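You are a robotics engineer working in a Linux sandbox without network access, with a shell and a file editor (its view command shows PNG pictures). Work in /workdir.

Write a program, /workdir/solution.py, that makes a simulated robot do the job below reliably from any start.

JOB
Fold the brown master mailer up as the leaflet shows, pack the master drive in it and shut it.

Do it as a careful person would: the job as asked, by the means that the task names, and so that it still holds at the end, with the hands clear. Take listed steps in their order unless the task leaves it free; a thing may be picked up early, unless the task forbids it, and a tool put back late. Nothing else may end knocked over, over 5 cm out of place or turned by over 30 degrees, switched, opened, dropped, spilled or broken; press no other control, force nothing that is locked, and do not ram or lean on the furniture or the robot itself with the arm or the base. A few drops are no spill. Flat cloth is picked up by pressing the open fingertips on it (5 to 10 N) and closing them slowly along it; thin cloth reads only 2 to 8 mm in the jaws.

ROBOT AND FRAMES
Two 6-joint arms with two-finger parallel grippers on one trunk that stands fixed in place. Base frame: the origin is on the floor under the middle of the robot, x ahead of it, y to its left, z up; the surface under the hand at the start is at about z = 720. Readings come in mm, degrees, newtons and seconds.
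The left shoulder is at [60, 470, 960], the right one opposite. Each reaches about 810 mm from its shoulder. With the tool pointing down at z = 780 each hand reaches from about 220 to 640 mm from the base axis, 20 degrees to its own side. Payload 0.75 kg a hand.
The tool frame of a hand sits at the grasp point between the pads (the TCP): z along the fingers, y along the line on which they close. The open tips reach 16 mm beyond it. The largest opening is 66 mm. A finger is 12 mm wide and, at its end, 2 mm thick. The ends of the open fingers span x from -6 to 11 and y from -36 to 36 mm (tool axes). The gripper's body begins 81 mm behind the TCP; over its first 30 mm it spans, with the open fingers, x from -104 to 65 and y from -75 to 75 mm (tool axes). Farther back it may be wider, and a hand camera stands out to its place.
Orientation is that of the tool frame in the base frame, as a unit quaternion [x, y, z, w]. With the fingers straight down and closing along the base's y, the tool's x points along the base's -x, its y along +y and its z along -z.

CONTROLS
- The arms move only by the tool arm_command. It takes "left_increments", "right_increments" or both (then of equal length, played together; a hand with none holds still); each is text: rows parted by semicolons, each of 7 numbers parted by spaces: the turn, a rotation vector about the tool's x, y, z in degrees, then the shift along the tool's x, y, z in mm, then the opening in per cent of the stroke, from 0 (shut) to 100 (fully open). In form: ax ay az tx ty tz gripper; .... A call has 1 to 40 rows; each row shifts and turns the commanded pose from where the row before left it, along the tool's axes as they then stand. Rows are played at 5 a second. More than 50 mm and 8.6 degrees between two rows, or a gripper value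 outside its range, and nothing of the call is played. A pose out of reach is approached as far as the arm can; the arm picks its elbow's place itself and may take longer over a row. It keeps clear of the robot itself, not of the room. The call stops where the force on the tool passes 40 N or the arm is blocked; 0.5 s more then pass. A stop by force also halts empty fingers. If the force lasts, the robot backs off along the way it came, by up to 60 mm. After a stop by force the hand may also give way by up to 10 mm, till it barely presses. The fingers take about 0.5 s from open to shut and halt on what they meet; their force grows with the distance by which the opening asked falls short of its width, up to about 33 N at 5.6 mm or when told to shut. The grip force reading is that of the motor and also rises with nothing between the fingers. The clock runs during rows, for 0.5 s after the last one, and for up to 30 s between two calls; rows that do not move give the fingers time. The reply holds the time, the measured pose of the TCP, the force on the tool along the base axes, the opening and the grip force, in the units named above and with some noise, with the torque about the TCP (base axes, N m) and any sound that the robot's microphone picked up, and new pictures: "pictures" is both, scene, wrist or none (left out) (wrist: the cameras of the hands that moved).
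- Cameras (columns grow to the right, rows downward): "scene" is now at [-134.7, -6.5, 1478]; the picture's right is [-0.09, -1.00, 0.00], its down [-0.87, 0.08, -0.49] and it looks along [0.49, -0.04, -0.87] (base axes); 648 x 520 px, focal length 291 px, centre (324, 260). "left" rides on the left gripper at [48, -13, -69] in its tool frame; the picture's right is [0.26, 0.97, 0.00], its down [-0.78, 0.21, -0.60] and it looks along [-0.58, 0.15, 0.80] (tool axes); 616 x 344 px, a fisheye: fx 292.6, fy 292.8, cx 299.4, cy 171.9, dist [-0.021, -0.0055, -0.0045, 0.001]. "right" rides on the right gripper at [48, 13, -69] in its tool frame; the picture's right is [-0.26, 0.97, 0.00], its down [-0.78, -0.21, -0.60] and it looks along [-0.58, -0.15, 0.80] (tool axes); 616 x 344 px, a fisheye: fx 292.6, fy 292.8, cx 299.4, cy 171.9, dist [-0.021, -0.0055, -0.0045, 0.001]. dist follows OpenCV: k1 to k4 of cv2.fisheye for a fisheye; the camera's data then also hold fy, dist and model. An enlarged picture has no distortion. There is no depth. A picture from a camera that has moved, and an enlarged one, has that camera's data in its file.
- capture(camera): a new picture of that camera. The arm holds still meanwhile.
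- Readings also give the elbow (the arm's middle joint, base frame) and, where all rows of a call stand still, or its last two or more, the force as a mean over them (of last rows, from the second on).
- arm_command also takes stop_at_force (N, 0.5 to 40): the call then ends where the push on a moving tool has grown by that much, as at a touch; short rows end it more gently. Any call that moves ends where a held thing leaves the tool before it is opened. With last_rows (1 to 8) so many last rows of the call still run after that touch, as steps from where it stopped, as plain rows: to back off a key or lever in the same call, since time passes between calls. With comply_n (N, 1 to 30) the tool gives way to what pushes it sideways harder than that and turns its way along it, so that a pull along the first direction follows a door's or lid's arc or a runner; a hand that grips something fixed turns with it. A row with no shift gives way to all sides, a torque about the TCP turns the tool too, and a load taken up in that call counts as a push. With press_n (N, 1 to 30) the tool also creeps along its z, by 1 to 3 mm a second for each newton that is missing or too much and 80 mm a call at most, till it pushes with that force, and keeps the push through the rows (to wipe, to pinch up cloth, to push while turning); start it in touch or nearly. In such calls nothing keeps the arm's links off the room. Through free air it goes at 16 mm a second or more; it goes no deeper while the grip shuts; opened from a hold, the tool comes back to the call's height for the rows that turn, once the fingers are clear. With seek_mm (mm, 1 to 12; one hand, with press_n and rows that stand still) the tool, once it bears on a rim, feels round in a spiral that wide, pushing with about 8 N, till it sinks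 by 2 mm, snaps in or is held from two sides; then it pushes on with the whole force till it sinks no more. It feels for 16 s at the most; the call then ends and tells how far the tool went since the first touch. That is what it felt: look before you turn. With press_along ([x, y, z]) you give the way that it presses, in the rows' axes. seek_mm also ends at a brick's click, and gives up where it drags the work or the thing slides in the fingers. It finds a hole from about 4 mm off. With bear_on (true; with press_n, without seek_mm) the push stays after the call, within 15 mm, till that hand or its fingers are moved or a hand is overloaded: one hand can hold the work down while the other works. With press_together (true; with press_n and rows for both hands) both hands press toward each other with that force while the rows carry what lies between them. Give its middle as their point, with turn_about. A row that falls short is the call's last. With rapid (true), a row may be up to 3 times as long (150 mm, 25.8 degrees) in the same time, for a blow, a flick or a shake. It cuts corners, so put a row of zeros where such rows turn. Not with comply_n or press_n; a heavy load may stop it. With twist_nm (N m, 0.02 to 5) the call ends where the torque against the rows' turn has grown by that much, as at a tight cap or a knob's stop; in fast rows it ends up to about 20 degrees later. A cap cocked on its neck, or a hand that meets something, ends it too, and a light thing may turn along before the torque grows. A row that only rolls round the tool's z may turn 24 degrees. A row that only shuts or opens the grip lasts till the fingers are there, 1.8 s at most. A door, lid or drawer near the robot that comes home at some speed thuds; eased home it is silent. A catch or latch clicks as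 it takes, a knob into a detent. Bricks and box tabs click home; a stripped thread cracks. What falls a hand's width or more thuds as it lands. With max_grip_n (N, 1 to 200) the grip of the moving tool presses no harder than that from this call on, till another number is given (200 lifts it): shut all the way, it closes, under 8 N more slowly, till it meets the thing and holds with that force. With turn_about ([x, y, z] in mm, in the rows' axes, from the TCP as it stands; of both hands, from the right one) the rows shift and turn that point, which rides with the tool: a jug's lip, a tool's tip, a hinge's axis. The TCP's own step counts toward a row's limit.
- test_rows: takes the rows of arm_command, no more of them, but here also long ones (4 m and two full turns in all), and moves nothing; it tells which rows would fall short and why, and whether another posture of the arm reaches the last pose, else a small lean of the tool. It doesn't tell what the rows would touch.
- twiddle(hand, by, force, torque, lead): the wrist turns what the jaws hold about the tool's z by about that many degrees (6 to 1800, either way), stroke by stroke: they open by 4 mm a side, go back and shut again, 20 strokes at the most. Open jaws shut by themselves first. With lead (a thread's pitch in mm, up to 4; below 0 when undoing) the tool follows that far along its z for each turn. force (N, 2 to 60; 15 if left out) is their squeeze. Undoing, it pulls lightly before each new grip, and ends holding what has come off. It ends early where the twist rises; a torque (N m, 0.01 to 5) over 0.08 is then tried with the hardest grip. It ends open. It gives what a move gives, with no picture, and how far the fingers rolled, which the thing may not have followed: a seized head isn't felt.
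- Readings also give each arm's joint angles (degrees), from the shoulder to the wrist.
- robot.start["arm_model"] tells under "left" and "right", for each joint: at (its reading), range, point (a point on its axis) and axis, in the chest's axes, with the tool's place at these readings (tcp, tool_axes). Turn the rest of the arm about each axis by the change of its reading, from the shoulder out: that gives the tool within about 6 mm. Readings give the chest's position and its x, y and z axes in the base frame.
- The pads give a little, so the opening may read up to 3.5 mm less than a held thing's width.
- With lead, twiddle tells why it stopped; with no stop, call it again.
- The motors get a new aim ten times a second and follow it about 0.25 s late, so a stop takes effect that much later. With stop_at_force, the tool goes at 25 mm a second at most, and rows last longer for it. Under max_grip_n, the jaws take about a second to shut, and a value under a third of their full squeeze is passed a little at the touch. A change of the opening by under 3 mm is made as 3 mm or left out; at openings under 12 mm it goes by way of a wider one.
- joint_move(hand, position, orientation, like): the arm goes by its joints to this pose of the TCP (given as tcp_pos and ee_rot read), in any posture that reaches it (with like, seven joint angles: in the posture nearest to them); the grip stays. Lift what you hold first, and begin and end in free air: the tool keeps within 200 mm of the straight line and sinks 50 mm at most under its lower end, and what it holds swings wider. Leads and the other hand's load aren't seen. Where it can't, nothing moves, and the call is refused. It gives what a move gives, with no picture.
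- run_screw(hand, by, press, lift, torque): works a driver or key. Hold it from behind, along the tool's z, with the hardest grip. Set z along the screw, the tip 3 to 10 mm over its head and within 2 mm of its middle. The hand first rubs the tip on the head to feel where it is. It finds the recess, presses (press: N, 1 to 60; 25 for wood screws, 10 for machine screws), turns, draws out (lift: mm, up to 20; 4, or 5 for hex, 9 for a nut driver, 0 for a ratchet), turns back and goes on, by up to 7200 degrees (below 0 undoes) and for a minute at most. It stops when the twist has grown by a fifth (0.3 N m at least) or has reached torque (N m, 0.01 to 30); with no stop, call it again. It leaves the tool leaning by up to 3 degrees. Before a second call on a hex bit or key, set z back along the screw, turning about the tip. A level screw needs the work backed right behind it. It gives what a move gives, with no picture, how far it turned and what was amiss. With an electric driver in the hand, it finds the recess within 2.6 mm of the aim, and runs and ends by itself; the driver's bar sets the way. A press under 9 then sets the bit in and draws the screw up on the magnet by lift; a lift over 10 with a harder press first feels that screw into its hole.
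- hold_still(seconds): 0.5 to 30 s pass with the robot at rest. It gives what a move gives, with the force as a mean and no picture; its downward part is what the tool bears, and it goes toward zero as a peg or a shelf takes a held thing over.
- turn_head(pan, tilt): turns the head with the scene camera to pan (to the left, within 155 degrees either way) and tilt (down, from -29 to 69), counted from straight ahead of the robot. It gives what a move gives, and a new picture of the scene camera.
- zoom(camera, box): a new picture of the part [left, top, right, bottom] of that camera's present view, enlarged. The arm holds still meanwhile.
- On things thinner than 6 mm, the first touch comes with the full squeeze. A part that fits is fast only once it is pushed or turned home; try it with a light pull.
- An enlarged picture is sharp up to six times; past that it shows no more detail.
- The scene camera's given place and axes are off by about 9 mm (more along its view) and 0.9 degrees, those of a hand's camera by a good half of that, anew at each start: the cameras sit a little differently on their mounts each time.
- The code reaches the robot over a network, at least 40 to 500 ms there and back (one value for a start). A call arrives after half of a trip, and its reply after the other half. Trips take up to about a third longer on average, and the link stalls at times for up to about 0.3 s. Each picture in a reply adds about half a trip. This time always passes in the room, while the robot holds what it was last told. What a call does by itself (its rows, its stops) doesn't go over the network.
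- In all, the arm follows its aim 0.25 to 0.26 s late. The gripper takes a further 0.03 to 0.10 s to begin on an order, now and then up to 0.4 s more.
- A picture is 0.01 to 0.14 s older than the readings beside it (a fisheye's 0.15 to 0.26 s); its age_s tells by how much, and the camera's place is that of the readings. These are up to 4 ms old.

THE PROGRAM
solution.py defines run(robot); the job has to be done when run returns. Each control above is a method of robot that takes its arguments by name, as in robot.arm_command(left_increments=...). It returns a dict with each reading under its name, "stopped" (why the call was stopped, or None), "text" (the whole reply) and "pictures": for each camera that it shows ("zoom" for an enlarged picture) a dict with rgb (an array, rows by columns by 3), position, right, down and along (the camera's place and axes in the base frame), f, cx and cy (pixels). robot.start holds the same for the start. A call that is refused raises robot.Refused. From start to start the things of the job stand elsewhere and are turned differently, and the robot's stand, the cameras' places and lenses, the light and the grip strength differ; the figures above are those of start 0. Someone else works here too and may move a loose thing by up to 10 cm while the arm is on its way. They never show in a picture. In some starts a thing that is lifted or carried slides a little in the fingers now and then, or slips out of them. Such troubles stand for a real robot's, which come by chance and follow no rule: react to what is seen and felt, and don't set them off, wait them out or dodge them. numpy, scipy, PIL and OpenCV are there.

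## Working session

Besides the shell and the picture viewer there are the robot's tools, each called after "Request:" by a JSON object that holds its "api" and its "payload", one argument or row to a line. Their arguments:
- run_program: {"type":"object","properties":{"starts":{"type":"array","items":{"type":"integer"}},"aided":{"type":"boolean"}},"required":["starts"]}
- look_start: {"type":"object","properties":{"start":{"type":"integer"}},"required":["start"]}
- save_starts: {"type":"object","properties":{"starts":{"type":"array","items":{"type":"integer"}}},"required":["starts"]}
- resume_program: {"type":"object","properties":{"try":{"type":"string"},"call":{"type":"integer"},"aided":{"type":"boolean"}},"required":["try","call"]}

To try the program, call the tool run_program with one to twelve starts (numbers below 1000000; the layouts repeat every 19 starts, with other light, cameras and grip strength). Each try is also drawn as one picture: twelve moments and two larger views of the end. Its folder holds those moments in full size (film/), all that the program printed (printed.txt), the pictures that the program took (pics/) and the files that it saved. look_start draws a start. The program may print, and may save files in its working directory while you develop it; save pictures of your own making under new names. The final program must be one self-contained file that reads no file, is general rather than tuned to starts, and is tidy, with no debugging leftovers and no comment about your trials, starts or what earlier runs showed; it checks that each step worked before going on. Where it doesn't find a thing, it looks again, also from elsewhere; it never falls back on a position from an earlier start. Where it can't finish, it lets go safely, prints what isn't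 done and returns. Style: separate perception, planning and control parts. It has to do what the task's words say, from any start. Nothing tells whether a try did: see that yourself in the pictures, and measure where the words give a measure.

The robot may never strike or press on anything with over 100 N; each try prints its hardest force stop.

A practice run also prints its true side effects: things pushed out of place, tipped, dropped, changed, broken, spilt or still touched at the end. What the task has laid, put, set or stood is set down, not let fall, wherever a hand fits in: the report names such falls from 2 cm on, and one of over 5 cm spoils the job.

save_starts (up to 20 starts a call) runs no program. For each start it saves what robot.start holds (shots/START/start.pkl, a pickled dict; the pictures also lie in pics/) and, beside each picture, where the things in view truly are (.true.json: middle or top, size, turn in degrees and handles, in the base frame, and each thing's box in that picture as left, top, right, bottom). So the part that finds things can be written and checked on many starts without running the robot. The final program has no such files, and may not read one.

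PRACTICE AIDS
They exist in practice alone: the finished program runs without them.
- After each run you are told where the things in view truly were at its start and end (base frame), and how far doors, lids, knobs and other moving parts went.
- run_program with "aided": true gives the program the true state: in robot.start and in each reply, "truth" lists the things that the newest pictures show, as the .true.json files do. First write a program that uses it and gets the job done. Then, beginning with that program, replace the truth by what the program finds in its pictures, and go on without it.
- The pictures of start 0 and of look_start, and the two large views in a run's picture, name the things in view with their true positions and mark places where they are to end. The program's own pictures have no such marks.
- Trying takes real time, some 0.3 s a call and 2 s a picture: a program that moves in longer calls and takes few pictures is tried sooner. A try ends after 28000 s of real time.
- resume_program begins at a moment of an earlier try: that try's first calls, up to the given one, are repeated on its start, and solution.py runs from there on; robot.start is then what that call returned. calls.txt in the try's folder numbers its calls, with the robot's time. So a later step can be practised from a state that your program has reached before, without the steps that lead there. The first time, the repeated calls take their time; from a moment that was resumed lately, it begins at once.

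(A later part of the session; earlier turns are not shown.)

Request:
{"api": "run_program", "payload": {
  "starts": [87,88,106,107,101,102,110,113],
  "aided": true
}}

```text
start 87: the program ran to its end; ended at 804 s after 278 calls; force stops 0; side effects: none; picture: runs/045_start87/film.png
truly, at the start (base frame, mm): brown master mailer middle [286.0, 143.0, 721.0], turned -82.0 degrees; master drive middle [261.0, -158.0, 730.0], turned -126.0 degrees; brown master mailer inside top [290.0, 144.0, 723.0], turned -82.0 degrees; brown master mailer right inner wall middle [310.0, -29.0, 721.0], turned to 0.0 degrees (shut 90.0, open 0.0); brown master mailer right wall top middle [306.0, 0.0, 721.0], turned to 0.0 degrees (shut 90.0, open 0.0); brown master mailer right outer wall middle [302.0, 29.0, 721.0], turned to -0.0 degrees (shut 90.0, open 0.0); brown master mailer right front ear middle [220.0, 23.0, 721.0], turned to -0.0 degrees (shut 90.0, open 0.0); brown master mailer left back ear middle [351.0, 263.0, 721.0], turned to 0.0 degrees (shut 90.0, open 0.0); brown master mailer left lid wing middle [436.0, 261.0, 721.0], turned to 0.0 degrees (shut 90.0, open 0.0); brown master mailer right back ear middle [382.0, 46.0, 721.0], turned to 0.0 degrees (shut 90.0, open 0.0); brown master mailer left wall top middle [266.0, 286.0, 721.0], turned to 0.0 degrees (shut 90.0, open 0.0); brown master mailer left inner wall middle [262.0, 316.0, 721.0], turned to 0.0 degrees (shut 90.0, open 0.0); brown master mailer left outer wall middle [270.0, 257.0, 721.0], turned to -0.0 degrees (shut 90.0, open 0.0); brown master mailer back wall middle [368.0, 155.0, 721.0], turned to -0.0 degrees (shut 90.0, open 0.0); brown master mailer lid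 middle [449.0, 166.0, 721.0], turned to -0.0 degrees (shut 90.0, open 0.0); brown master mailer front wall middle [204.0, 131.0, 721.0], turned to 0.0 degrees (shut 90.0, open 0.0)
truly, at the end (base frame, mm): brown master mailer middle [342.0, 43.0, 721.0], turned -90.0 degrees; master drive middle [344.0, 39.0, 733.0], turned -91.0 degrees; brown master mailer inside top [346.0, 43.0, 723.0], turned -90.0 degrees; microphone grille middle [270.0, -295.0, 753.0], turned -90.0 degrees; microphone capsule middle [359.0, -296.0, 745.0], turned -89.0 degrees; microphone sleeve middle [450.0, -295.0, 768.0], turned -90.0 degrees; brown master mailer left wall top middle [343.0, 128.0, 775.0], turned to 80.0 degrees (shut 90.0, open 0.0); valve microphone chassis middle [380.0, -435.0, 796.0], turned -90.0 degrees; brown master mailer left outer wall middle [343.0, 132.0, 748.0], turned to 89.6 degrees (shut 90.0, open 0.0); brown master mailer left front ear middle [310.0, 128.0, 747.0], turned to 89.5 degrees (shut 90.0, open 0.0); brown master mailer right wall top middle [342.0, -42.0, 775.0], turned to 80.6 degrees (shut 90.0, open 0.0); brown master mailer left inner wall middle [343.0, 125.0, 750.0], turned to 99.1 degrees (shut 90.0, open 0.0); brown master mailer left lid wing middle [343.0, 116.0, 753.0], turned to 102.2 degrees (shut 90.0, open 0.0); brown master mailer left back ear middle [374.0, 128.0, 746.0], turned to 89.5 degrees (shut 90.0, open 0.0); brown master mailer right outer wall middle [342.0, -45.0, 748.0], turned to 89.5 degrees (shut 90.0, open 0.0); brown master mailer right front ear middle [310.0, -42.0, 747.0], turned to 89.5 degrees (shut 90.0, open 0.0)
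truly, parts that move: brown master mailer right inner wall turns from 90 (shut) to 0 (open) degrees: 0 at the start, -6.2 to 111.2 on the way, 98.5 at the end; brown master mailer right wall top turns from 90 (shut) to 0 (open) degrees: 0 at the start, -8.6 to 97.6 on the way, 80.6 at the end; brown master mailer right outer wall turns from 90 (shut) to 0 (open) degrees: -0 at the start, -0.1 to 90.5 on the way, 89.5 at the end; brown master mailer right front ear turns from 90 (shut) to 0 (open) degrees: -0 at the start, -22.3 to 172 on the way, 89.5 at the end; brown master mailer left back ear turns from 90 (shut) to 0 (open) degrees: 0 at the start, -38 to 161 on the way, 89.5 at the end; brown master mailer left lid wing turns from 90 (shut) to 0 (open) degrees: 0 at the start, -35.1 to 172 on the way, 102.2 at the end; brown master mailer right back ear turns from 90 (shut) to 0 (open) degrees: 0 at the start, -18.1 to 162.1 on the way, 89.5 at the end; brown master mailer left wall top turns from 90 (shut) to 0 (open) degrees: 0 at the start, 0 to 98.7 on the way, 80 at the end
rolling the right side wall in: the tabs have not clicked into their slots
packing the drive: the drive has moved
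The mailer is folded, packed and shut.

start 88: the program ran to its end; ended at 596 s after 223 calls; force stops 0; side effects: none; picture: runs/045_start88/film.png
truly, at the start (base frame, mm): brown master mailer middle [315.0, 104.0, 721.0], turned -88.0 degrees; master drive middle [510.0, -174.0, 730.0], turned -57.0 degrees; brown master mailer inside top [319.0, 104.0, 723.0], turned -88.0 degrees; brown master mailer right inner wall middle [322.0, -70.0, 721.0], turned to 0.0 degrees (shut 90.0, open 0.0); brown master mailer right wall top middle [321.0, -41.0, 721.0], turned to 0.0 degrees (shut 90.0, open 0.0); brown master mailer right back ear middle [401.0, -2.0, 721.0], turned to 0.0 degrees (shut 90.0, open 0.0); brown master mailer right outer wall middle [320.0, -11.0, 721.0], turned to -0.0 degrees (shut 90.0, open 0.0); brown master mailer right lid wing middle [484.0, 14.0, 721.0], turned to 0.0 degrees (shut 90.0, open 0.0); brown master mailer right front ear middle [238.0, -9.0, 721.0], turned to -0.0 degrees (shut 90.0, open 0.0); brown master mailer left wall top middle [309.0, 249.0, 721.0], turned to 0.0 degrees (shut 90.0, open 0.0); brown master mailer left outer wall middle [310.0, 219.0, 721.0], turned to -0.0 degrees (shut 90.0, open 0.0); microphone sleeve middle [450.0, -345.0, 768.0], turned -90.0 degrees; brown master mailer left back ear middle [392.0, 217.0, 721.0], turned to 0.0 degrees (shut 90.0, open 0.0); brown master mailer left inner wall middle [308.0, 278.0, 721.0], turned to 0.0 degrees (shut 90.0, open 0.0); brown master mailer back wall middle [398.0, 107.0, 721.0], turned to -0.0 degrees (shut 90.0, open 0.0); microphone capsule middle [360.0, -345.0, 745.0], turned -90.0 degrees
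truly, at the end (base frame, mm): brown master mailer middle [357.0, 52.0, 721.0], turned -88.0 degrees; master drive middle [357.0, 47.0, 733.0], turned -88.0 degrees; brown master mailer inside top [361.0, 53.0, 723.0], turned -88.0 degrees; microphone grille middle [270.0, -345.0, 753.0], turned -90.0 degrees; microphone capsule middle [360.0, -345.0, 745.0], turned -90.0 degrees; microphone sleeve middle [450.0, -345.0, 768.0], turned -90.0 degrees; brown master mailer left wall top middle [353.0, 137.0, 775.0], turned to 80.2 degrees (shut 90.0, open 0.0); brown master mailer left outer wall middle [353.0, 141.0, 748.0], turned to 89.6 degrees (shut 90.0, open 0.0); brown master mailer left front ear middle [321.0, 136.0, 747.0], turned to 89.5 degrees (shut 90.0, open 0.0); brown master mailer left inner wall middle [353.0, 134.0, 750.0], turned to 98.9 degrees (shut 90.0, open 0.0); brown master mailer left lid wing middle [354.0, 125.0, 753.0], turned to 102.1 degrees (shut 90.0, open 0.0); brown master mailer left back ear middle [384.0, 139.0, 746.0], turned to 89.5 degrees (shut 90.0, open 0.0); brown master mailer right wall top middle [361.0, -33.0, 775.0], turned to 80.9 degrees (shut 90.0, open 0.0); valve microphone chassis middle [380.0, -485.0, 796.0], turned -90.0 degrees; brown master mailer right front ear middle [328.0, -34.0, 747.0], turned to 89.5 degrees (shut 90.0, open 0.0); brown master mailer right outer wall middle [361.0, -36.0, 748.0], turned to 89.5 degrees (shut 90.0, open 0.0)
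truly, parts that move: brown master mailer right inner wall turns from 90 (shut) to 0 (open) degrees: 0 at the start, -5.3 to 99.8 on the way, 98.3 at the end; brown master mailer right wall top turns from 90 (shut) to 0 (open) degrees: 0 at the start, -7.3 to 99.3 on the way, 80.9 at the end; brown master mailer right back ear turns from 90 (shut) to 0 (open) degrees: 0 at the start, -16.7 to 164.5 on the way, 89.5 at the end; brown master mailer right outer wall turns from 90 (shut) to 0 (open) degrees: -0 at the start, -0.1 to 90.6 on the way, 89.5 at the end; brown master mailer right lid wing turns from 90 (shut) to 0 (open) degrees: 0 at the start, -0.1 to 172 on the way, 99.2 at the end; brown master mailer right front ear turns from 90 (shut) to 0 (open) degrees: -0 at the start, -27.8 to 172 on the way, 89.5 at the end; brown master mailer left wall top turns from 90 (shut) to 0 (open) degrees: 0 at the start, 0 to 99.5 on the way, 80.2 at the end; brown master mailer left outer wall turns from 90 (shut) to 0 (open) degrees: -0 at the start, -0.1 to 90.5 on the way, 89.6 at the end
The mailer is folded, packed and shut.

start 106: the program ran to its end; ended at 670 s after 255 calls; force stops 0; side effects: none; picture: runs/045_start106/film.png
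truly, at the start (base frame, mm): brown master mailer middle [286.0, 143.0, 721.0], turned -82.0 degrees; master drive middle [261.0, -158.0, 730.0], turned -126.0 degrees; brown master mailer inside top [290.0, 144.0, 723.0], turned -82.0 degrees; brown master mailer left back ear middle [351.0, 263.0, 721.0], turned to 0.0 degrees (shut 90.0, open 0.0); brown master mailer left lid wing middle [436.0, 261.0, 721.0], turned to 0.0 degrees (shut 90.0, open 0.0); brown master mailer left inner wall middle [262.0, 316.0, 721.0], turned to 0.0 degrees (shut 90.0, open 0.0); brown master mailer left wall top middle [266.0, 286.0, 721.0], turned to 0.0 degrees (shut 90.0, open 0.0); brown master mailer left outer wall middle [270.0, 257.0, 721.0], turned to -0.0 degrees (shut 90.0, open 0.0); brown master mailer right inner wall middle [310.0, -29.0, 721.0], turned to 0.0 degrees (shut 90.0, open 0.0); brown master mailer right wall top middle [306.0, 0.0, 721.0], turned to 0.0 degrees (shut 90.0, open 0.0); brown master mailer right outer wall middle [302.0, 29.0, 721.0], turned to -0.0 degrees (shut 90.0, open 0.0); brown master mailer right back ear middle [382.0, 46.0, 721.0], turned to 0.0 degrees (shut 90.0, open 0.0); brown master mailer lid middle [449.0, 166.0, 721.0], turned to -0.0 degrees (shut 90.0, open 0.0); brown master mailer back wall middle [368.0, 155.0, 721.0], turned to -0.0 degrees (shut 90.0, open 0.0); brown master mailer right front ear middle [220.0, 23.0, 721.0], turned to -0.0 degrees (shut 90.0, open 0.0); brown master mailer tuck flap middle [526.0, 177.0, 721.0], turned to -0.0 degrees (shut 90.0, open 0.0)
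truly, at the end (base frame, mm): brown master mailer middle [359.0, 48.0, 721.0], turned -85.0 degrees; brown master mailer inside top [363.0, 48.0, 723.0], turned -85.0 degrees; microphone grille middle [270.0, -295.0, 753.0], turned -90.0 degrees; microphone capsule middle [360.0, -295.0, 745.0], turned -90.0 degrees; microphone sleeve middle [450.0, -295.0, 768.0], turned -90.0 degrees; brown master mailer left wall top middle [352.0, 133.0, 775.0], turned to 79.6 degrees (shut 90.0, open 0.0); valve microphone chassis middle [380.0, -435.0, 796.0], turned -90.0 degrees; brown master mailer left outer wall middle [352.0, 136.0, 748.0], turned to 89.6 degrees (shut 90.0, open 0.0); brown master mailer left front ear middle [320.0, 130.0, 747.0], turned to 89.5 degrees (shut 90.0, open 0.0); brown master mailer left inner wall middle [352.0, 129.0, 750.0], turned to 99.5 degrees (shut 90.0, open 0.0); brown master mailer left lid wing middle [353.0, 122.0, 753.0], turned to 99.4 degrees (shut 90.0, open 0.0); brown master mailer left back ear middle [383.0, 136.0, 746.0], turned to 89.5 degrees (shut 90.0, open 0.0); brown master mailer right wall top middle [366.0, -37.0, 775.0], turned to 81.6 degrees (shut 90.0, open 0.0); brown master mailer right front ear middle [334.0, -39.0, 747.0], turned to 89.5 degrees (shut 90.0, open 0.0); brown master mailer right outer wall middle [366.0, -40.0, 748.0], turned to 89.5 degrees (shut 90.0, open 0.0); brown master mailer right inner wall middle [365.0, -33.0, 749.0], turned to 97.6 degrees (shut 90.0, open 0.0)
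truly, parts that move: brown master mailer left back ear turns from 90 (shut) to 0 (open) degrees: 0 at the start, -41.3 to 163.7 on the way, 89.5 at the end; brown master mailer left lid wing turns from 90 (shut) to 0 (open) degrees: 0 at the start, -34.2 to 172 on the way, 99.4 at the end; brown master mailer left inner wall turns from 90 (shut) to 0 (open) degrees: 0 at the start, 0 to 100.7 on the way, 99.5 at the end; brown master mailer left wall top turns from 90 (shut) to 0 (open) degrees: 0 at the start, 0 to 99.6 on the way, 79.6 at the end; brown master mailer left outer wall turns from 90 (shut) to 0 (open) degrees: -0 at the start, -0 to 90.6 on the way, 89.6 at the end; brown master mailer right inner wall turns from 90 (shut) to 0 (open) degrees: 0 at the start, -6.1 to 100 on the way, 97.6 at the end; brown master mailer right wall top turns from 90 (shut) to 0 (open) degrees: 0 at the start, -8.2 to 98.5 on the way, 81.6 at the end; brown master mailer right outer wall turns from 90 (shut) to 0 (open) degrees: -0 at the start, -0.1 to 90.6 on the way, 89.5 at the end
laying the blank out: the drive has moved
The mailer is folded, packed and shut.

start 107: the program ran to its end; ended at 632 s after 225 calls; force stops 0; side effects: none; picture: runs/045_start107/film.png
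truly, at the start (base frame, mm): brown master mailer middle [315.0, 104.0, 721.0], turned -88.0 degrees; master drive middle [510.0, -174.0, 730.0], turned -57.0 degrees; brown master mailer inside top [319.0, 104.0, 723.0], turned -88.0 degrees; brown master mailer right inner wall middle [322.0, -70.0, 721.0], turned to 0.0 degrees (shut 90.0, open 0.0); brown master mailer right wall top middle [321.0, -41.0, 721.0], turned to 0.0 degrees (shut 90.0, open 0.0); brown master mailer left back ear middle [392.0, 217.0, 721.0], turned to 0.0 degrees (shut 90.0, open 0.0); brown master mailer right back ear middle [401.0, -2.0, 721.0], turned to 0.0 degrees (shut 90.0, open 0.0); brown master mailer left outer wall middle [310.0, 219.0, 721.0], turned to -0.0 degrees (shut 90.0, open 0.0); brown master mailer right outer wall middle [320.0, -11.0, 721.0], turned to -0.0 degrees (shut 90.0, open 0.0); brown master mailer back wall middle [398.0, 107.0, 721.0], turned to -0.0 degrees (shut 90.0, open 0.0); brown master mailer left wall top middle [309.0, 249.0, 721.0], turned to 0.0 degrees (shut 90.0, open 0.0); microphone sleeve middle [450.0, -345.0, 768.0], turned -90.0 degrees; brown master mailer left lid wing middle [477.0, 207.0, 721.0], turned to 0.0 degrees (shut 90.0, open 0.0); brown master mailer left inner wall middle [308.0, 278.0, 721.0], turned to 0.0 degrees (shut 90.0, open 0.0); brown master mailer lid middle [479.0, 110.0, 721.0], turned to -0.0 degrees (shut 90.0, open 0.0); brown master mailer right lid wing middle [484.0, 14.0, 721.0], turned to 0.0 degrees (shut 90.0, open 0.0)
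truly, at the end (base frame, mm): brown master mailer middle [352.0, 50.0, 721.0], turned -87.0 degrees; master drive middle [353.0, 46.0, 733.0], turned -87.0 degrees; brown master mailer inside top [356.0, 50.0, 723.0], turned -87.0 degrees; microphone grille middle [270.0, -345.0, 753.0], turned -90.0 degrees; microphone capsule middle [360.0, -345.0, 745.0], turned -90.0 degrees; microphone sleeve middle [450.0, -345.0, 768.0], turned -90.0 degrees; brown master mailer left wall top middle [347.0, 135.0, 775.0], turned to 80.2 degrees (shut 90.0, open 0.0); brown master mailer left outer wall middle [347.0, 139.0, 748.0], turned to 89.6 degrees (shut 90.0, open 0.0); brown master mailer left front ear middle [315.0, 133.0, 747.0], turned to 89.5 degrees (shut 90.0, open 0.0); brown master mailer left inner wall middle [347.0, 131.0, 750.0], turned to 98.9 degrees (shut 90.0, open 0.0); brown master mailer left lid wing middle [348.0, 124.0, 753.0], turned to 99.4 degrees (shut 90.0, open 0.0); brown master mailer left back ear middle [378.0, 137.0, 746.0], turned to 89.5 degrees (shut 90.0, open 0.0); brown master mailer right wall top middle [357.0, -35.0, 775.0], turned to 80.9 degrees (shut 90.0, open 0.0); brown master mailer right front ear middle [325.0, -37.0, 747.0], turned to 89.5 degrees (shut 90.0, open 0.0); valve microphone chassis middle [380.0, -485.0, 796.0], turned -90.0 degrees; brown master mailer right outer wall middle [357.0, -38.0, 748.0], turned to 89.5 degrees (shut 90.0, open 0.0)
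truly, parts that move: brown master mailer right inner wall turns from 90 (shut) to 0 (open) degrees: 0 at the start, -5.1 to 99.9 on the way, 98.3 at the end; brown master mailer right wall top turns from 90 (shut) to 0 (open) degrees: 0 at the start, -6.9 to 98.8 on the way, 80.9 at the end; brown master mailer left back ear turns from 90 (shut) to 0 (open) degrees: 0 at the start, -42.7 to 163.9 on the way, 89.5 at the end; brown master mailer right back ear turns from 90 (shut) to 0 (open) degrees: 0 at the start, -20.4 to 164.6 on the way, 89.5 at the end; brown master mailer left outer wall turns from 90 (shut) to 0 (open) degrees: -0 at the start, -0 to 90.5 on the way, 89.6 at the end; brown master mailer right outer wall turns from 90 (shut) to 0 (open) degrees: -0 at the start, -0.1 to 90.6 on the way, 89.5 at the end; brown master mailer back wall turns from 90 (shut) to 0 (open) degrees: -0 at the start, -0.1 to 152 on the way, 91.2 at the end; brown master mailer left wall top turns from 90 (shut) to 0 (open) degrees: 0 at the start, 0 to 99.5 on the way, 80.2 at the end
The mailer is folded, packed and shut.

start 101: the program ran to its end; ended at 95 s after 66 calls; force stops 0; side effects: none; picture: runs/045_start101/film.png
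truly, at the start (base frame, mm): brown master mailer middle [278.0, 118.0, 721.0], turned -83.0 degrees; master drive middle [467.0, -90.0, 730.0], turned 107.0 degrees; brown master mailer inside top [282.0, 118.0, 723.0], turned -83.0 degrees; brown master mailer right wall top middle [295.0, -26.0, 721.0], turned to 0.0 degrees (shut 90.0, open 0.0); brown master mailer right inner wall middle [299.0, -55.0, 721.0], turned to 0.0 degrees (shut 90.0, open 0.0); brown master mailer right outer wall middle [292.0, 3.0, 721.0], turned to -0.0 degrees (shut 90.0, open 0.0); brown master mailer right front ear middle [210.0, -1.0, 721.0], turned to -0.0 degrees (shut 90.0, open 0.0); brown master mailer right back ear middle [372.0, 18.0, 721.0], turned to 0.0 degrees (shut 90.0, open 0.0); brown master mailer left lid wing middle [432.0, 232.0, 721.0], turned to 0.0 degrees (shut 90.0, open 0.0); brown master mailer front wall middle [196.0, 108.0, 721.0], turned to 0.0 degrees (shut 90.0, open 0.0); brown master mailer left back ear middle [347.0, 236.0, 721.0], turned to 0.0 degrees (shut 90.0, open 0.0); brown master mailer back wall middle [361.0, 127.0, 721.0], turned to -0.0 degrees (shut 90.0, open 0.0); brown master mailer right lid wing middle [454.0, 41.0, 721.0], turned to 0.0 degrees (shut 90.0, open 0.0); brown master mailer left inner wall middle [258.0, 291.0, 721.0], turned to 0.0 degrees (shut 90.0, open 0.0); brown master mailer left wall top middle [262.0, 261.0, 721.0], turned to 0.0 degrees (shut 90.0, open 0.0); microphone grille middle [270.0, -295.0, 753.0], turned -90.0 degrees
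truly, at the end (base frame, mm): brown master mailer middle [278.0, 118.0, 721.0], turned -83.0 degrees; master drive middle [550.0, -88.0, 730.0], turned 106.0 degrees; brown master mailer inside top [282.0, 118.0, 723.0], turned -83.0 degrees; microphone grille middle [270.0, -295.0, 753.0], turned -90.0 degrees; microphone capsule middle [360.0, -295.0, 745.0], turned -90.0 degrees; microphone sleeve middle [450.0, -295.0, 768.0], turned -90.0 degrees; brown master mailer left inner wall middle [258.0, 291.0, 721.0], turned to 0.0 degrees (shut 90.0, open 0.0); brown master mailer left wall top middle [262.0, 261.0, 721.0], turned to 0.0 degrees (shut 90.0, open 0.0); brown master mailer left back ear middle [347.0, 236.0, 721.0], turned to 0.0 degrees (shut 90.0, open 0.0); brown master mailer left outer wall middle [265.0, 232.0, 721.0], turned to -0.0 degrees (shut 90.0, open 0.0); valve microphone chassis middle [380.0, -435.0, 796.0], turned -90.0 degrees; brown master mailer left lid wing middle [432.0, 232.0, 721.0], turned to 0.0 degrees (shut 90.0, open 0.0); brown master mailer left front ear middle [185.0, 217.0, 721.0], turned to -0.0 degrees (shut 90.0, open 0.0); brown master mailer back wall middle [361.0, 127.0, 721.0], turned to -0.0 degrees (shut 90.0, open 0.0); brown master mailer right inner wall middle [299.0, -55.0, 721.0], turned to 0.0 degrees (shut 90.0, open 0.0); brown master mailer lid middle [442.0, 137.0, 721.0], turned to -0.0 degrees (shut 90.0, open 0.0)
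truly, parts that move: brown master mailer right wall top turns from 90 (shut) to 0 (open) degrees: 0 at the start, 0 to 0 on the way, 0 at the end; brown master mailer right inner wall turns from 90 (shut) to 0 (open) degrees: 0 at the start, 0 to 0 on the way, 0 at the end; brown master mailer right outer wall turns from 90 (shut) to 0 (open) degrees: -0 at the start, -0 to -0 on the way, -0 at the end; brown master mailer right front ear turns from 90 (shut) to 0 (open) degrees: -0 at the start, -0 to -0 on the way, -0 at the end; brown master mailer right back ear turns from 90 (shut) to 0 (open) degrees: 0 at the start, 0 to 0 on the way, 0 at the end; brown master mailer left lid wing turns from 90 (shut) to 0 (open) degrees: 0 at the start, 0 to 0 on the way, 0 at the end; brown master mailer front wall turns from 90 (shut) to 0 (open) degrees: 0 at the start, 0 to 0 on the way, 0 at the end; brown master mailer left back ear turns from 90 (shut) to 0 (open) degrees: 0 at the start, 0 to 0 on the way, 0 at the end
laying the blank out: the drive is out of reach
laying the blank out: the drive is out of reach
laying the blank out: the drive is out of reach
Not done: laying the blank out, raising the back wall, raising the front wall, folding the left ears in, folding the right ears in, rolling the right side wall in, rolling the left side wall in, folding the left wing, folding the right wing, folding the tuck flap, packing the drive, shutting the lid

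start 102: the program ran to its end; ended at 712 s after 269 calls; force stops 0; side effects: none; picture: runs/045_start102/film.png
truly, at the start (base frame, mm): brown master mailer middle [345.0, 90.0, 721.0], turned -125.0 degrees; master drive middle [491.0, -219.0, 730.0], turned -123.0 degrees; brown master mailer inside top [348.0, 88.0, 723.0], turned -125.0 degrees; brown master mailer right back ear middle [349.0, -47.0, 721.0], turned to 0.0 degrees (shut 90.0, open 0.0); brown master mailer right lid wing middle [426.0, -84.0, 721.0], turned to 0.0 degrees (shut 90.0, open 0.0); brown master mailer right inner wall middle [245.0, -53.0, 721.0], turned to 0.0 degrees (shut 90.0, open 0.0); brown master mailer right wall top middle [262.0, -29.0, 721.0], turned to 0.0 degrees (shut 90.0, open 0.0); brown master mailer right outer wall middle [279.0, -4.0, 721.0], turned to -0.0 degrees (shut 90.0, open 0.0); brown master mailer front wall middle [277.0, 137.0, 721.0], turned to 0.0 degrees (shut 90.0, open 0.0); brown master mailer back wall middle [413.0, 42.0, 721.0], turned to -0.0 degrees (shut 90.0, open 0.0); brown master mailer lid middle [480.0, -4.0, 721.0], turned to -0.0 degrees (shut 90.0, open 0.0); brown master mailer left outer wall middle [411.0, 184.0, 721.0], turned to -0.0 degrees (shut 90.0, open 0.0); brown master mailer left front ear middle [341.0, 227.0, 721.0], turned to -0.0 degrees (shut 90.0, open 0.0); brown master mailer right front ear middle [215.0, 47.0, 721.0], turned to -0.0 degrees (shut 90.0, open 0.0); brown master mailer left wall top middle [428.0, 209.0, 721.0], turned to 0.0 degrees (shut 90.0, open 0.0); microphone grille middle [270.0, -395.0, 753.0], turned -90.0 degrees
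truly, at the end (base frame, mm): brown master mailer middle [353.0, 44.0, 721.0], turned -90.0 degrees; master drive middle [351.0, 46.0, 733.0], turned -90.0 degrees; brown master mailer inside top [357.0, 44.0, 723.0], turned -90.0 degrees; microphone grille middle [270.0, -395.0, 753.0], turned -90.0 degrees; microphone capsule middle [360.0, -395.0, 745.0], turned -90.0 degrees; microphone sleeve middle [450.0, -395.0, 768.0], turned -90.0 degrees; brown master mailer left wall top middle [353.0, 130.0, 775.0], turned to 79.4 degrees (shut 90.0, open 0.0); brown master mailer left outer wall middle [353.0, 133.0, 748.0], turned to 89.6 degrees (shut 90.0, open 0.0); brown master mailer right wall top middle [353.0, -41.0, 775.0], turned to 81.1 degrees (shut 90.0, open 0.0); brown master mailer left front ear middle [321.0, 130.0, 747.0], turned to 89.5 degrees (shut 90.0, open 0.0); brown master mailer left inner wall middle [353.0, 126.0, 750.0], turned to 99.7 degrees (shut 90.0, open 0.0); brown master mailer left lid wing middle [353.0, 118.0, 753.0], turned to 100.2 degrees (shut 90.0, open 0.0); brown master mailer left back ear middle [384.0, 130.0, 746.0], turned to 89.5 degrees (shut 90.0, open 0.0); brown master mailer right outer wall middle [353.0, -44.0, 748.0], turned to 89.5 degrees (shut 90.0, open 0.0); brown master mailer right front ear middle [321.0, -41.0, 747.0], turned to 89.5 degrees (shut 90.0, open 0.0); brown master mailer right inner wall middle [353.0, -37.0, 750.0], turned to 98.0 degrees (shut 90.0, open 0.0)
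truly, parts that move: brown master mailer right back ear turns from 90 (shut) to 0 (open) degrees: 0 at the start, -16.3 to 158.3 on the way, 89.5 at the end; brown master mailer right lid wing turns from 90 (shut) to 0 (open) degrees: 0 at the start, -0.1 to 172 on the way, 102.8 at the end; brown master mailer right inner wall turns from 90 (shut) to 0 (open) degrees: 0 at the start, -6 to 99.9 on the way, 98 at the end; brown master mailer right wall top turns from 90 (shut) to 0 (open) degrees: 0 at the start, -8 to 96.6 on the way, 81.1 at the end; brown master mailer right outer wall turns from 90 (shut) to 0 (open) degrees: -0 at the start, -0 to 90.6 on the way, 89.5 at the end; brown master mailer front wall turns from 90 (shut) to 0 (open) degrees: 0 at the start, -0.1 to 145.2 on the way, 89.1 at the end; brown master mailer back wall turns from 90 (shut) to 0 (open) degrees: -0 at the start, -0.1 to 150 on the way, 91.3 at the end; brown master mailer lid turns from 90 (shut) to 0 (open) degrees: -0 at the start, -72.7 to 91.1 on the way, 91.1 at the end
folding the right wing: a move was stopped (stopped in row 1 (right hand): the held thing left the tool; the commanded pose is now the measured one)
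The mailer is folded, packed and shut.

start 110: the program ran to its end; ended at 434 s after 201 calls; force stops 2, the hardest at 53 N; side effects: none; picture: runs/045_start110/film.png
truly, at the start (base frame, mm): brown master mailer middle [290.0, 245.0, 721.0], turned -53.0 degrees; master drive middle [440.0, 25.0, 730.0], turned 52.0 degrees; brown master mailer inside top [293.0, 247.0, 723.0], turned -53.0 degrees; brown master mailer right front ear middle [290.0, 108.0, 721.0], turned to -0.0 degrees (shut 90.0, open 0.0); brown master mailer right inner wall middle [394.0, 105.0, 721.0], turned to 0.0 degrees (shut 90.0, open 0.0); brown master mailer right wall top middle [377.0, 128.0, 721.0], turned to 0.0 degrees (shut 90.0, open 0.0); brown master mailer right outer wall middle [359.0, 152.0, 721.0], turned to -0.0 degrees (shut 90.0, open 0.0); brown master mailer front wall middle [224.0, 195.0, 721.0], turned to 0.0 degrees (shut 90.0, open 0.0); brown master mailer left lid wing middle [366.0, 421.0, 721.0], turned to 0.0 degrees (shut 90.0, open 0.0); brown master mailer left back ear middle [290.0, 381.0, 721.0], turned to 0.0 degrees (shut 90.0, open 0.0); brown master mailer lid middle [422.0, 343.0, 721.0], turned to -0.0 degrees (shut 90.0, open 0.0); brown master mailer right back ear middle [421.0, 206.0, 721.0], turned to 0.0 degrees (shut 90.0, open 0.0); brown master mailer tuck flap middle [484.0, 389.0, 721.0], turned to -0.0 degrees (shut 90.0, open 0.0); brown master mailer back wall middle [357.0, 294.0, 721.0], turned to -0.0 degrees (shut 90.0, open 0.0); brown master mailer left outer wall middle [222.0, 337.0, 721.0], turned to -0.0 degrees (shut 90.0, open 0.0); brown master mailer left wall top middle [204.0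, 361.0, 721.0], turned to 0.0 degrees (shut 90.0, open 0.0)
truly, at the end (base frame, mm): brown master mailer middle [374.0, 53.0, 721.0], turned -89.0 degrees; master drive middle [497.0, -119.0, 730.0], turned 91.0 degrees; brown master mailer inside top [378.0, 53.0, 723.0], turned -89.0 degrees; microphone grille middle [220.0, -245.0, 753.0], turned -90.0 degrees; microphone sleeve middle [425.0, -227.0, 768.0], turned -90.0 degrees; microphone capsule middle [310.0, -245.0, 745.0], turned -90.0 degrees; valve microphone chassis middle [330.0, -385.0, 796.0], turned -90.0 degrees; brown master mailer left lid wing middle [448.0, 150.0, 829.0], turned to -0.3 degrees (shut 90.0, open 0.0); brown master mailer right inner wall middle [376.0, -84.0, 766.0], turned to 1.2 degrees (shut 90.0, open 0.0); brown master mailer left inner wall middle [371.0, 227.0, 723.0], turned to 1.2 degrees (shut 90.0, open 0.0); brown master mailer right lid wing middle [451.0, -42.0, 829.0], turned to 1.0 degrees (shut 90.0, open 0.0); brown master mailer left wall top middle [372.0, 198.0, 722.0], turned to 1.2 degrees (shut 90.0, open 0.0); brown master mailer left front ear middle [338.0, 141.0, 749.0], turned to 80.3 degrees (shut 90.0, open 0.0); brown master mailer right wall top middle [376.0, -87.0, 737.0], turned to 81.3 degrees (shut 90.0, open 0.0); brown master mailer left outer wall middle [372.0, 168.0, 722.0], turned to 0.5 degrees (shut 90.0, open 0.0); brown master mailer left back ear middle [407.0, 141.0, 749.0], turned to 84.6 degrees (shut 90.0, open 0.0)
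truly, parts that move: brown master mailer right front ear turns from 90 (shut) to 0 (open) degrees: -0 at the start, -14.5 to 172 on the way, 83.4 at the end; brown master mailer right inner wall turns from 90 (shut) to 0 (open) degrees: 0 at the start, -8.4 to 9.8 on the way, 1.2 at the end; brown master mailer right wall top turns from 90 (shut) to 0 (open) degrees: 0 at the start, -9.1 to 137.3 on the way, 81.3 at the end; brown master mailer right outer wall turns from 90 (shut) to 0 (open) degrees: -0 at the start, -0.1 to 60.5 on the way, 13.1 at the end; brown master mailer front wall turns from 90 (shut) to 0 (open) degrees: 0 at the start, -0.1 to 143.3 on the way, 85 at the end; brown master mailer left lid wing turns from 90 (shut) to 0 (open) degrees: 0 at the start, -34.1 to 66.6 on the way, -0.3 at the end; brown master mailer left back ear turns from 90 (shut) to 0 (open) degrees: 0 at the start, -44.7 to 163.2 on the way, 84.6 at the end; brown master mailer lid turns from 90 (shut) to 0 (open) degrees: -0 at the start, -7.9 to 23 on the way, -7.6 at the end
rolling the right side wall in: the tabs have not clicked into their slots
rolling the right side wall in: a move was stopped (stopped in row 5 (right hand): the force on the tool passed its limit at 40 N (the readings are from after the stop); the commanded pose is now the measured one)
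rolling the right side wall in: a move was stopped (stopped in row 6 (right hand): the force on the tool passed its limit at 53 N (the readings are from after the stop); the commanded pose is now the measured one)
Not done: rolling the right side wall in, rolling the left side wall in, folding the left wing, folding the right wing, folding the tuck flap, packing the drive, shutting the lid

start 113: the program ran to its end; ended at 762 s after 286 calls; force stops 0; side effects: none; picture: runs/045_start113/film.png
truly, at the start (base frame, mm): brown master mailer middle [339.0, 217.0, 721.0], turned -109.0 degrees; master drive middle [331.0, -109.0, 730.0], turned -55.0 degrees; brown master mailer inside top [343.0, 215.0, 723.0], turned -109.0 degrees; brown master mailer left inner wall middle [395.0, 382.0, 721.0], turned to 0.0 degrees (shut 90.0, open 0.0); brown master mailer left wall top middle [385.0, 354.0, 721.0], turned to 0.0 degrees (shut 90.0, open 0.0); brown master mailer left outer wall middle [376.0, 326.0, 721.0], turned to -0.0 degrees (shut 90.0, open 0.0); brown master mailer left front ear middle [297.0, 346.0, 721.0], turned to -0.0 degrees (shut 90.0, open 0.0); brown master mailer right inner wall middle [284.0, 51.0, 721.0], turned to 0.0 degrees (shut 90.0, open 0.0); brown master mailer left back ear middle [452.0, 294.0, 721.0], turned to 0.0 degrees (shut 90.0, open 0.0); brown master mailer right wall top middle [293.0, 79.0, 721.0], turned to 0.0 degrees (shut 90.0, open 0.0); brown master mailer right outer wall middle [303.0, 107.0, 721.0], turned to -0.0 degrees (shut 90.0, open 0.0); brown master mailer right back ear middle [382.0, 87.0, 721.0], turned to 0.0 degrees (shut 90.0, open 0.0); brown master mailer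 right front ear middle [227.0, 139.0, 721.0], turned to -0.0 degrees (shut 90.0, open 0.0); brown master mailer front wall middle [261.0, 243.0, 721.0], turned to 0.0 degrees (shut 90.0, open 0.0); brown master mailer left lid wing middle [527.0, 255.0, 721.0], turned to 0.0 degrees (shut 90.0, open 0.0); brown master mailer back wall middle [418.0, 190.0, 721.0], turned to -0.0 degrees (shut 90.0, open 0.0)
truly, at the end (base frame, mm): brown master mailer middle [355.0, 52.0, 721.0], turned -87.0 degrees; brown master mailer inside top [359.0, 52.0, 723.0], turned -87.0 degrees; microphone grille middle [270.0, -245.0, 753.0], turned -90.0 degrees; microphone capsule middle [360.0, -245.0, 745.0], turned -90.0 degrees; microphone sleeve middle [450.0, -245.0, 768.0], turned -90.0 degrees; valve microphone chassis middle [380.0, -385.0, 796.0], turned -90.0 degrees; brown master mailer left wall top middle [350.0, 137.0, 775.0], turned to 81.0 degrees (shut 90.0, open 0.0); brown master mailer left outer wall middle [350.0, 140.0, 748.0], turned to 89.5 degrees (shut 90.0, open 0.0); brown master mailer left front ear middle [318.0, 135.0, 747.0], turned to 89.5 degrees (shut 90.0, open 0.0); brown master mailer left inner wall middle [350.0, 133.0, 750.0], turned to 98.1 degrees (shut 90.0, open 0.0); brown master mailer right wall top middle [359.0, -34.0, 775.0], turned to 83.1 degrees (shut 90.0, open 0.0); brown master mailer left lid wing middle [351.0, 125.0, 753.0], turned to 99.9 degrees (shut 90.0, open 0.0); brown master mailer left back ear middle [381.0, 138.0, 746.0], turned to 89.5 degrees (shut 90.0, open 0.0); brown master mailer right front ear middle [327.0, -35.0, 747.0], turned to 89.5 degrees (shut 90.0, open 0.0); brown master mailer right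 outer wall middle [360.0, -37.0, 748.0], turned to 89.5 degrees (shut 90.0, open 0.0); brown master mailer right inner wall middle [359.0, -30.0, 749.0], turned to 96.1 degrees (shut 90.0, open 0.0)
truly, parts that move: brown master mailer left inner wall turns from 90 (shut) to 0 (open) degrees: 0 at the start, 0 to 99.2 on the way, 98.1 at the end; brown master mailer left wall top turns from 90 (shut) to 0 (open) degrees: 0 at the start, 0 to 99.5 on the way, 81 at the end; brown master mailer left outer wall turns from 90 (shut) to 0 (open) degrees: -0 at the start, -0.1 to 90.6 on the way, 89.5 at the end; brown master mailer left front ear turns from 90 (shut) to 0 (open) degrees: -0 at the start, -21.9 to 154.3 on the way, 89.5 at the end; brown master mailer right inner wall turns from 90 (shut) to 0 (open) degrees: 0 at the start, -5.8 to 97.3 on the way, 96.1 at the end; brown master mailer left back ear turns from 90 (shut) to 0 (open) degrees: 0 at the start, -42.5 to 162.6 on the way, 89.5 at the end; brown master mailer right wall top turns from 90 (shut) to 0 (open) degrees: 0 at the start, -7.8 to 98.8 on the way, 83.1 at the end; brown master mailer right outer wall turns from 90 (shut) to 0 (open) degrees: -0 at the start, -0.1 to 90.6 on the way, 89.5 at the end
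folding the left wing: a move was stopped (stopped in row 1 (left hand): the held thing left the tool; the commanded pose is now the measured one)
folding the right wing: a move was stopped (stopped in row 1 (right hand): the held thing left the tool; the commanded pose is now the measured one)
The mailer is folded, packed and shut.
```

```bash
cd /workdir; grep -n "at_flap\|side_wall\|get_under\|seat_tabs\|right_back\|##\|slide" runs/045_start110/out.txt | sed -n 1,60p | cut -c1-260; echo; grep -n "side_wall\|get_under\|seat_tabs\|right_back\|##\|slide" runs/045_start87/out.txt | cut -c1-260
```

```text
76:88 162 slide (382 143 -88 t1) B=46 |l -83 112 70 e 1 0 -0 F 0 3 -1 o2 |r 69 -21 23 e 2 0 -1 F -3 1 -2 o0 
136:143 318 right_back_wall (393 140 -91) B=69 |r 105 129 76 e -1 -3 -3 F -4 5 -1 o0 
137:144 320 right_back_wall B=92 rw=1 |r 107 75 105 e 2 2 -3 F 4 -5 3 o0 
138:145 321 right_back_wall B=89 |r 182 103 98 e 2 3 -1 F 2 -4 1 o0 
140:147 324 side_wall |r 217 -11 9 e 1 -2 -0 F -2 2 -1 o0 
141:148 326 get_under_flap (393 144 -92 t10) lo=6 lt=2 |l -35 -54 44 e 2 1 -1 F -1 -3 2 o2 
142:149 327 get_under_flap (395 146 -91 t10) li=2 |r 196 -9 7 e 4 2 -2 F -3 2 -3 o0 
143:150 329 get_under_flap (394 144 -91) B=88 lo=1 ro=13 rt=8 ri=7 |l -31 -54 32 e -2 2 -2 F 3 1 -6 o2 |r 193 -9 12 e 4 1 -4 F -1 1 3 o0 
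144:151 338 side_wall (395 145 -90) ro=60 rt=85 ri=10 |r 70 -12 75 e 1 -1 -2 F 6 -3 -0 o48 
145:152 340 side_wall (396 146 -89) ro=42 rt=79 ri=-0 |r 66 -10 61 e 6 2 -2 F 1 -1 -2 o65 
146:153 343 side_wall (398 148 -89) ro=60 rt=114 ri=-8 |r 107 -9 51 e 2 8 16 F -12 7 -21 o47 
147:154 345 slide (385 70 -86) rbe=84 ro=48 rt=111 ri=2 |l -31 -56 32 e -8 11 -2 F 11 1 -5 o2 |r 115 -10 48 e 4 15 13 F 0 -2 -7 o43 
148:155 346 slide (385 69 -86) |l -31 -55 32 e -8 11 -2 F 10 2 -13 o2 
149:156 350 seat_tabs (383 66 -88) ro=-0 rt=129 |r 111 -9 38 e 3 11 8 F -4 0 -8 o5 
150:157 353 seat_tabs (380 63 -88) rt=134 ri=4 |r 105 -9 36 e 0 6 6 F -4 1 -7 o4 
151:158 359 seat_tabs (374 56 -88) rbe=86 rfe=86 rt=137 |r 94 -14 31 e -5 -4 1 F -4 4 -3 o4 
152:159 362 seat_tabs (374 57 -87) F=91 rfe=83 rt=135 |r 95 -14 31 e -3 -2 1 F -4 4 -3 o5 
153:160 366 seat_tabs (373 55 -89) B=86 rt=81 ri=1 |r 198 -30 130 e 1 1 -0 F 2 -3 2 o0 
155:## rolling the right side wall in: the tabs have not clicked into their slots
169:175 390 side_wall (373 53 -89) |r 214 -13 71 e -1 0 62 F 0 0 -6 o0 stopped in row 5 (right hand): the force on the tool passed its limit at 40 N (the readings are from after the stop); the commanded pose is now the measured one
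170:## rolling the right side wall in: a move was stopped (stopped in row 5 (right hand): the force on the tool passed its limit at 40 N (the readings are from after the stop); the commanded pose is now the measured one)
186:191 417 side_wall |r 205 3 63 e -10 16 54 F 1 -2 1 o0 stopped in row 6 (right hand): the force on the tool passed its limit at 53 N (the readings are from after the stop); the commanded pose is now the measured one
187:## rolling the right side wall in: a move was stopped (stopped in row 6 (right hand): the force on the tool passed its limit at 53 N (the readings are from after the stop); the commanded pose is now the measured one)
198:## Not done: rolling the right side wall in, rolling the left side wall in, folding the left wing, folding the right wing, folding the tuck flap, packing the drive, shutting the lid

68:80 185 slide (383 137 -90) B=46 lid=2 |l -92 107 69 e 0 -1 -2 F 0 2 -1 o2 |r 64 -20 22 e 1 1 -2 F -3 2 -2 o0 
128:135 366 right_back_wall B=72 |r 90 128 80 e -6 -1 -3 F -3 5 -2 o0 
129:136 368 right_back_wall B=92 lid=-6 rw=2 |r 96 73 108 e -1 4 -1 F 4 -5 3 o0 
130:137 370 right_back_wall B=89 |r 169 99 101 e -1 3 -1 F 3 -4 2 o0 
132:139 374 side_wall |r 209 -10 8 e -1 -3 -1 F -1 1 -2 o0 
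133:140 376 get_under_flap (389 139 -93 t10) lo=8 lt=2 |l -43 -58 45 e 0 0 -0 F -2 -2 3 o2 
134:141 377 get_under_flap (390 140 -92 t10) |r 188 -10 8 e 3 0 -1 F -3 2 -1 o0 
135:142 380 get_under_flap (389 138 -92) lo=1 ro=14 rt=8 ri=7 |l -39 -57 35 e -2 0 1 F 5 4 -11 o2 |r 183 -8 12 e 2 2 -4 F -2 -1 3 o0 
136:143 389 side_wall (391 139 -91) B=87 ro=65 rt=82 ri=10 |r 60 -13 76 e -2 -1 -2 F 6 -4 1 o48 
137:144 391 side_wall rbe=90 rt=98 |r 52 -13 62 e 0 -1 -1 F 5 -1 -1 o63 
138:145 395 side_wall rbe=87 ro=73 rt=43 ri=-0 |r 100 -12 28 e 4 1 -7 F -7 3 -2 o41 
139:146 398 slide (381 54 -89) ro=75 |l -38 -58 35 e -2 4 1 F 4 4 -4 o2 |r 99 -13 32 e 3 2 -3 F 2 -2 4 o42 
140:147 399 slide (381 53 -89) |l -38 -58 35 e -1 4 1 F 5 1 -11 o2 
141:148 403 seat_tabs (377 48 -89) rbe=90 rfe=90 ro=90 rt=25 |r 87 -11 30 e -4 0 0 F -7 3 -2 o8 
142:149 406 seat_tabs (378 48 -89) rt=30 |r 88 -11 31 e -3 1 1 F -4 3 -3 o10 
143:150 413 seat_tabs (377 48 -89 t1) rt=24 |r 87 -10 30 e -4 0 0 F -7 3 -2 o8 
144:151 416 seat_tabs (378 48 -89 t1) rt=28 |r 88 -11 32 e -3 1 2 F -7 4 -4 o10 
145:152 422 seat_tabs (377 41 -89) B=85 rt=26 |r 181 -32 128 e -1 1 -2 F 2 -3 2 o0 
147:## rolling the right side wall in: the tabs have not clicked into their slots
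161:167 454 side_wall |r 206 -5 11 e -1 2 2 F 0 2 -7 o0 
162:168 463 side_wall (379 48 -88) rbe=90 rfe=92 ro=90 rt=85 ri=8 |r 59 -7 58 e 3 2 -3 F -1 0 -4 o54 
163:169 466 side_wall rt=94 ri=25 |r 89 -10 34 e -1 0 -1 F -3 0 -5 o43 
164:170 468 slide (378 48 -89) rt=96 ri=23 |l -42 -58 34 e 0 0 0 F 0 0 -2 o2 |r 90 -10 34 e -1 2 -1 F -1 0 -3 o43 
165:171 469 slide |l -42 -58 34 e 0 0 0 F -3 -2 -9 o2 
166:172 473 seat_tabs (376 48 -89) rfe=90 rt=69 ri=111 |r 85 -10 35 e -5 -1 5 F -6 3 -5 o11 
167:173 477 seat_tabs rt=81 ri=100 |r 86 -10 33 e -5 -1 3 F -7 4 -4 o13 heard: click, click
168:174 483 seat_tabs B=88 |r 187 -31 130 e -2 1 -0 F 3 -2 1 o0 
175:181 501 side_wall |l -210 -9 11 e -1 1 2 F 0 1 -2 o0 
176:182 503 get_under_flap (377 44 -90 t10) |r 42 -57 43 e -2 1 -2 F 4 -4 4 o2 
177:183 504 get_under_flap (378 42 -90 t10) |l -190 -11 8 e -4 2 -1 F 3 2 -2 o0 
178:184 507 get_under_flap (378 45 -90) lo=17 lt=9 li=8 |l -183 -12 15 e -3 0 -1 F -1 -3 4 o0 |r 40 -57 32 e 2 1 -2 F -2 1 -3 o2 
179:185 516 side_wall (377 45 -90) lbe=90 lo=90 lt=49 lfe=90 |l -59 -12 77 e 2 -1 -0 F -1 1 -4 o48 
180:186 518 side_wall lt=74 li=10 |l -50 -12 63 e 0 -1 0 F 0 1 -3 o64 
181:187 522 side_wall lt=99 li=23 |l -94 -14 35 e 0 -2 -0 F 3 2 -5 o41 
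182:188 527 seat_tabs (375 47 -90) lt=70 li=110 |l -86 -12 35 e 7 -2 5 F 3 4 -8 o11 
183:189 530 seat_tabs lt=81 li=100 |l -86 -12 33 e 6 -2 3 F 4 4 -4 o13 heard: click, click
184:190 535 seat_tabs (374 48 -90) |l -190 -30 131 e 1 1 1 F 0 0 -1 o0 
202:208 604 slide (362 45 -90) |l -84 -4 38 e -1 2 1 F -4 -2 1 o8 
203:209 605 slide (360 45 -90) |l -84 -4 38 e -1 1 1 F -3 -2 -0 o8 
231:## packing the drive: the drive has moved
273:## The mailer is folded, packed and shut.
```

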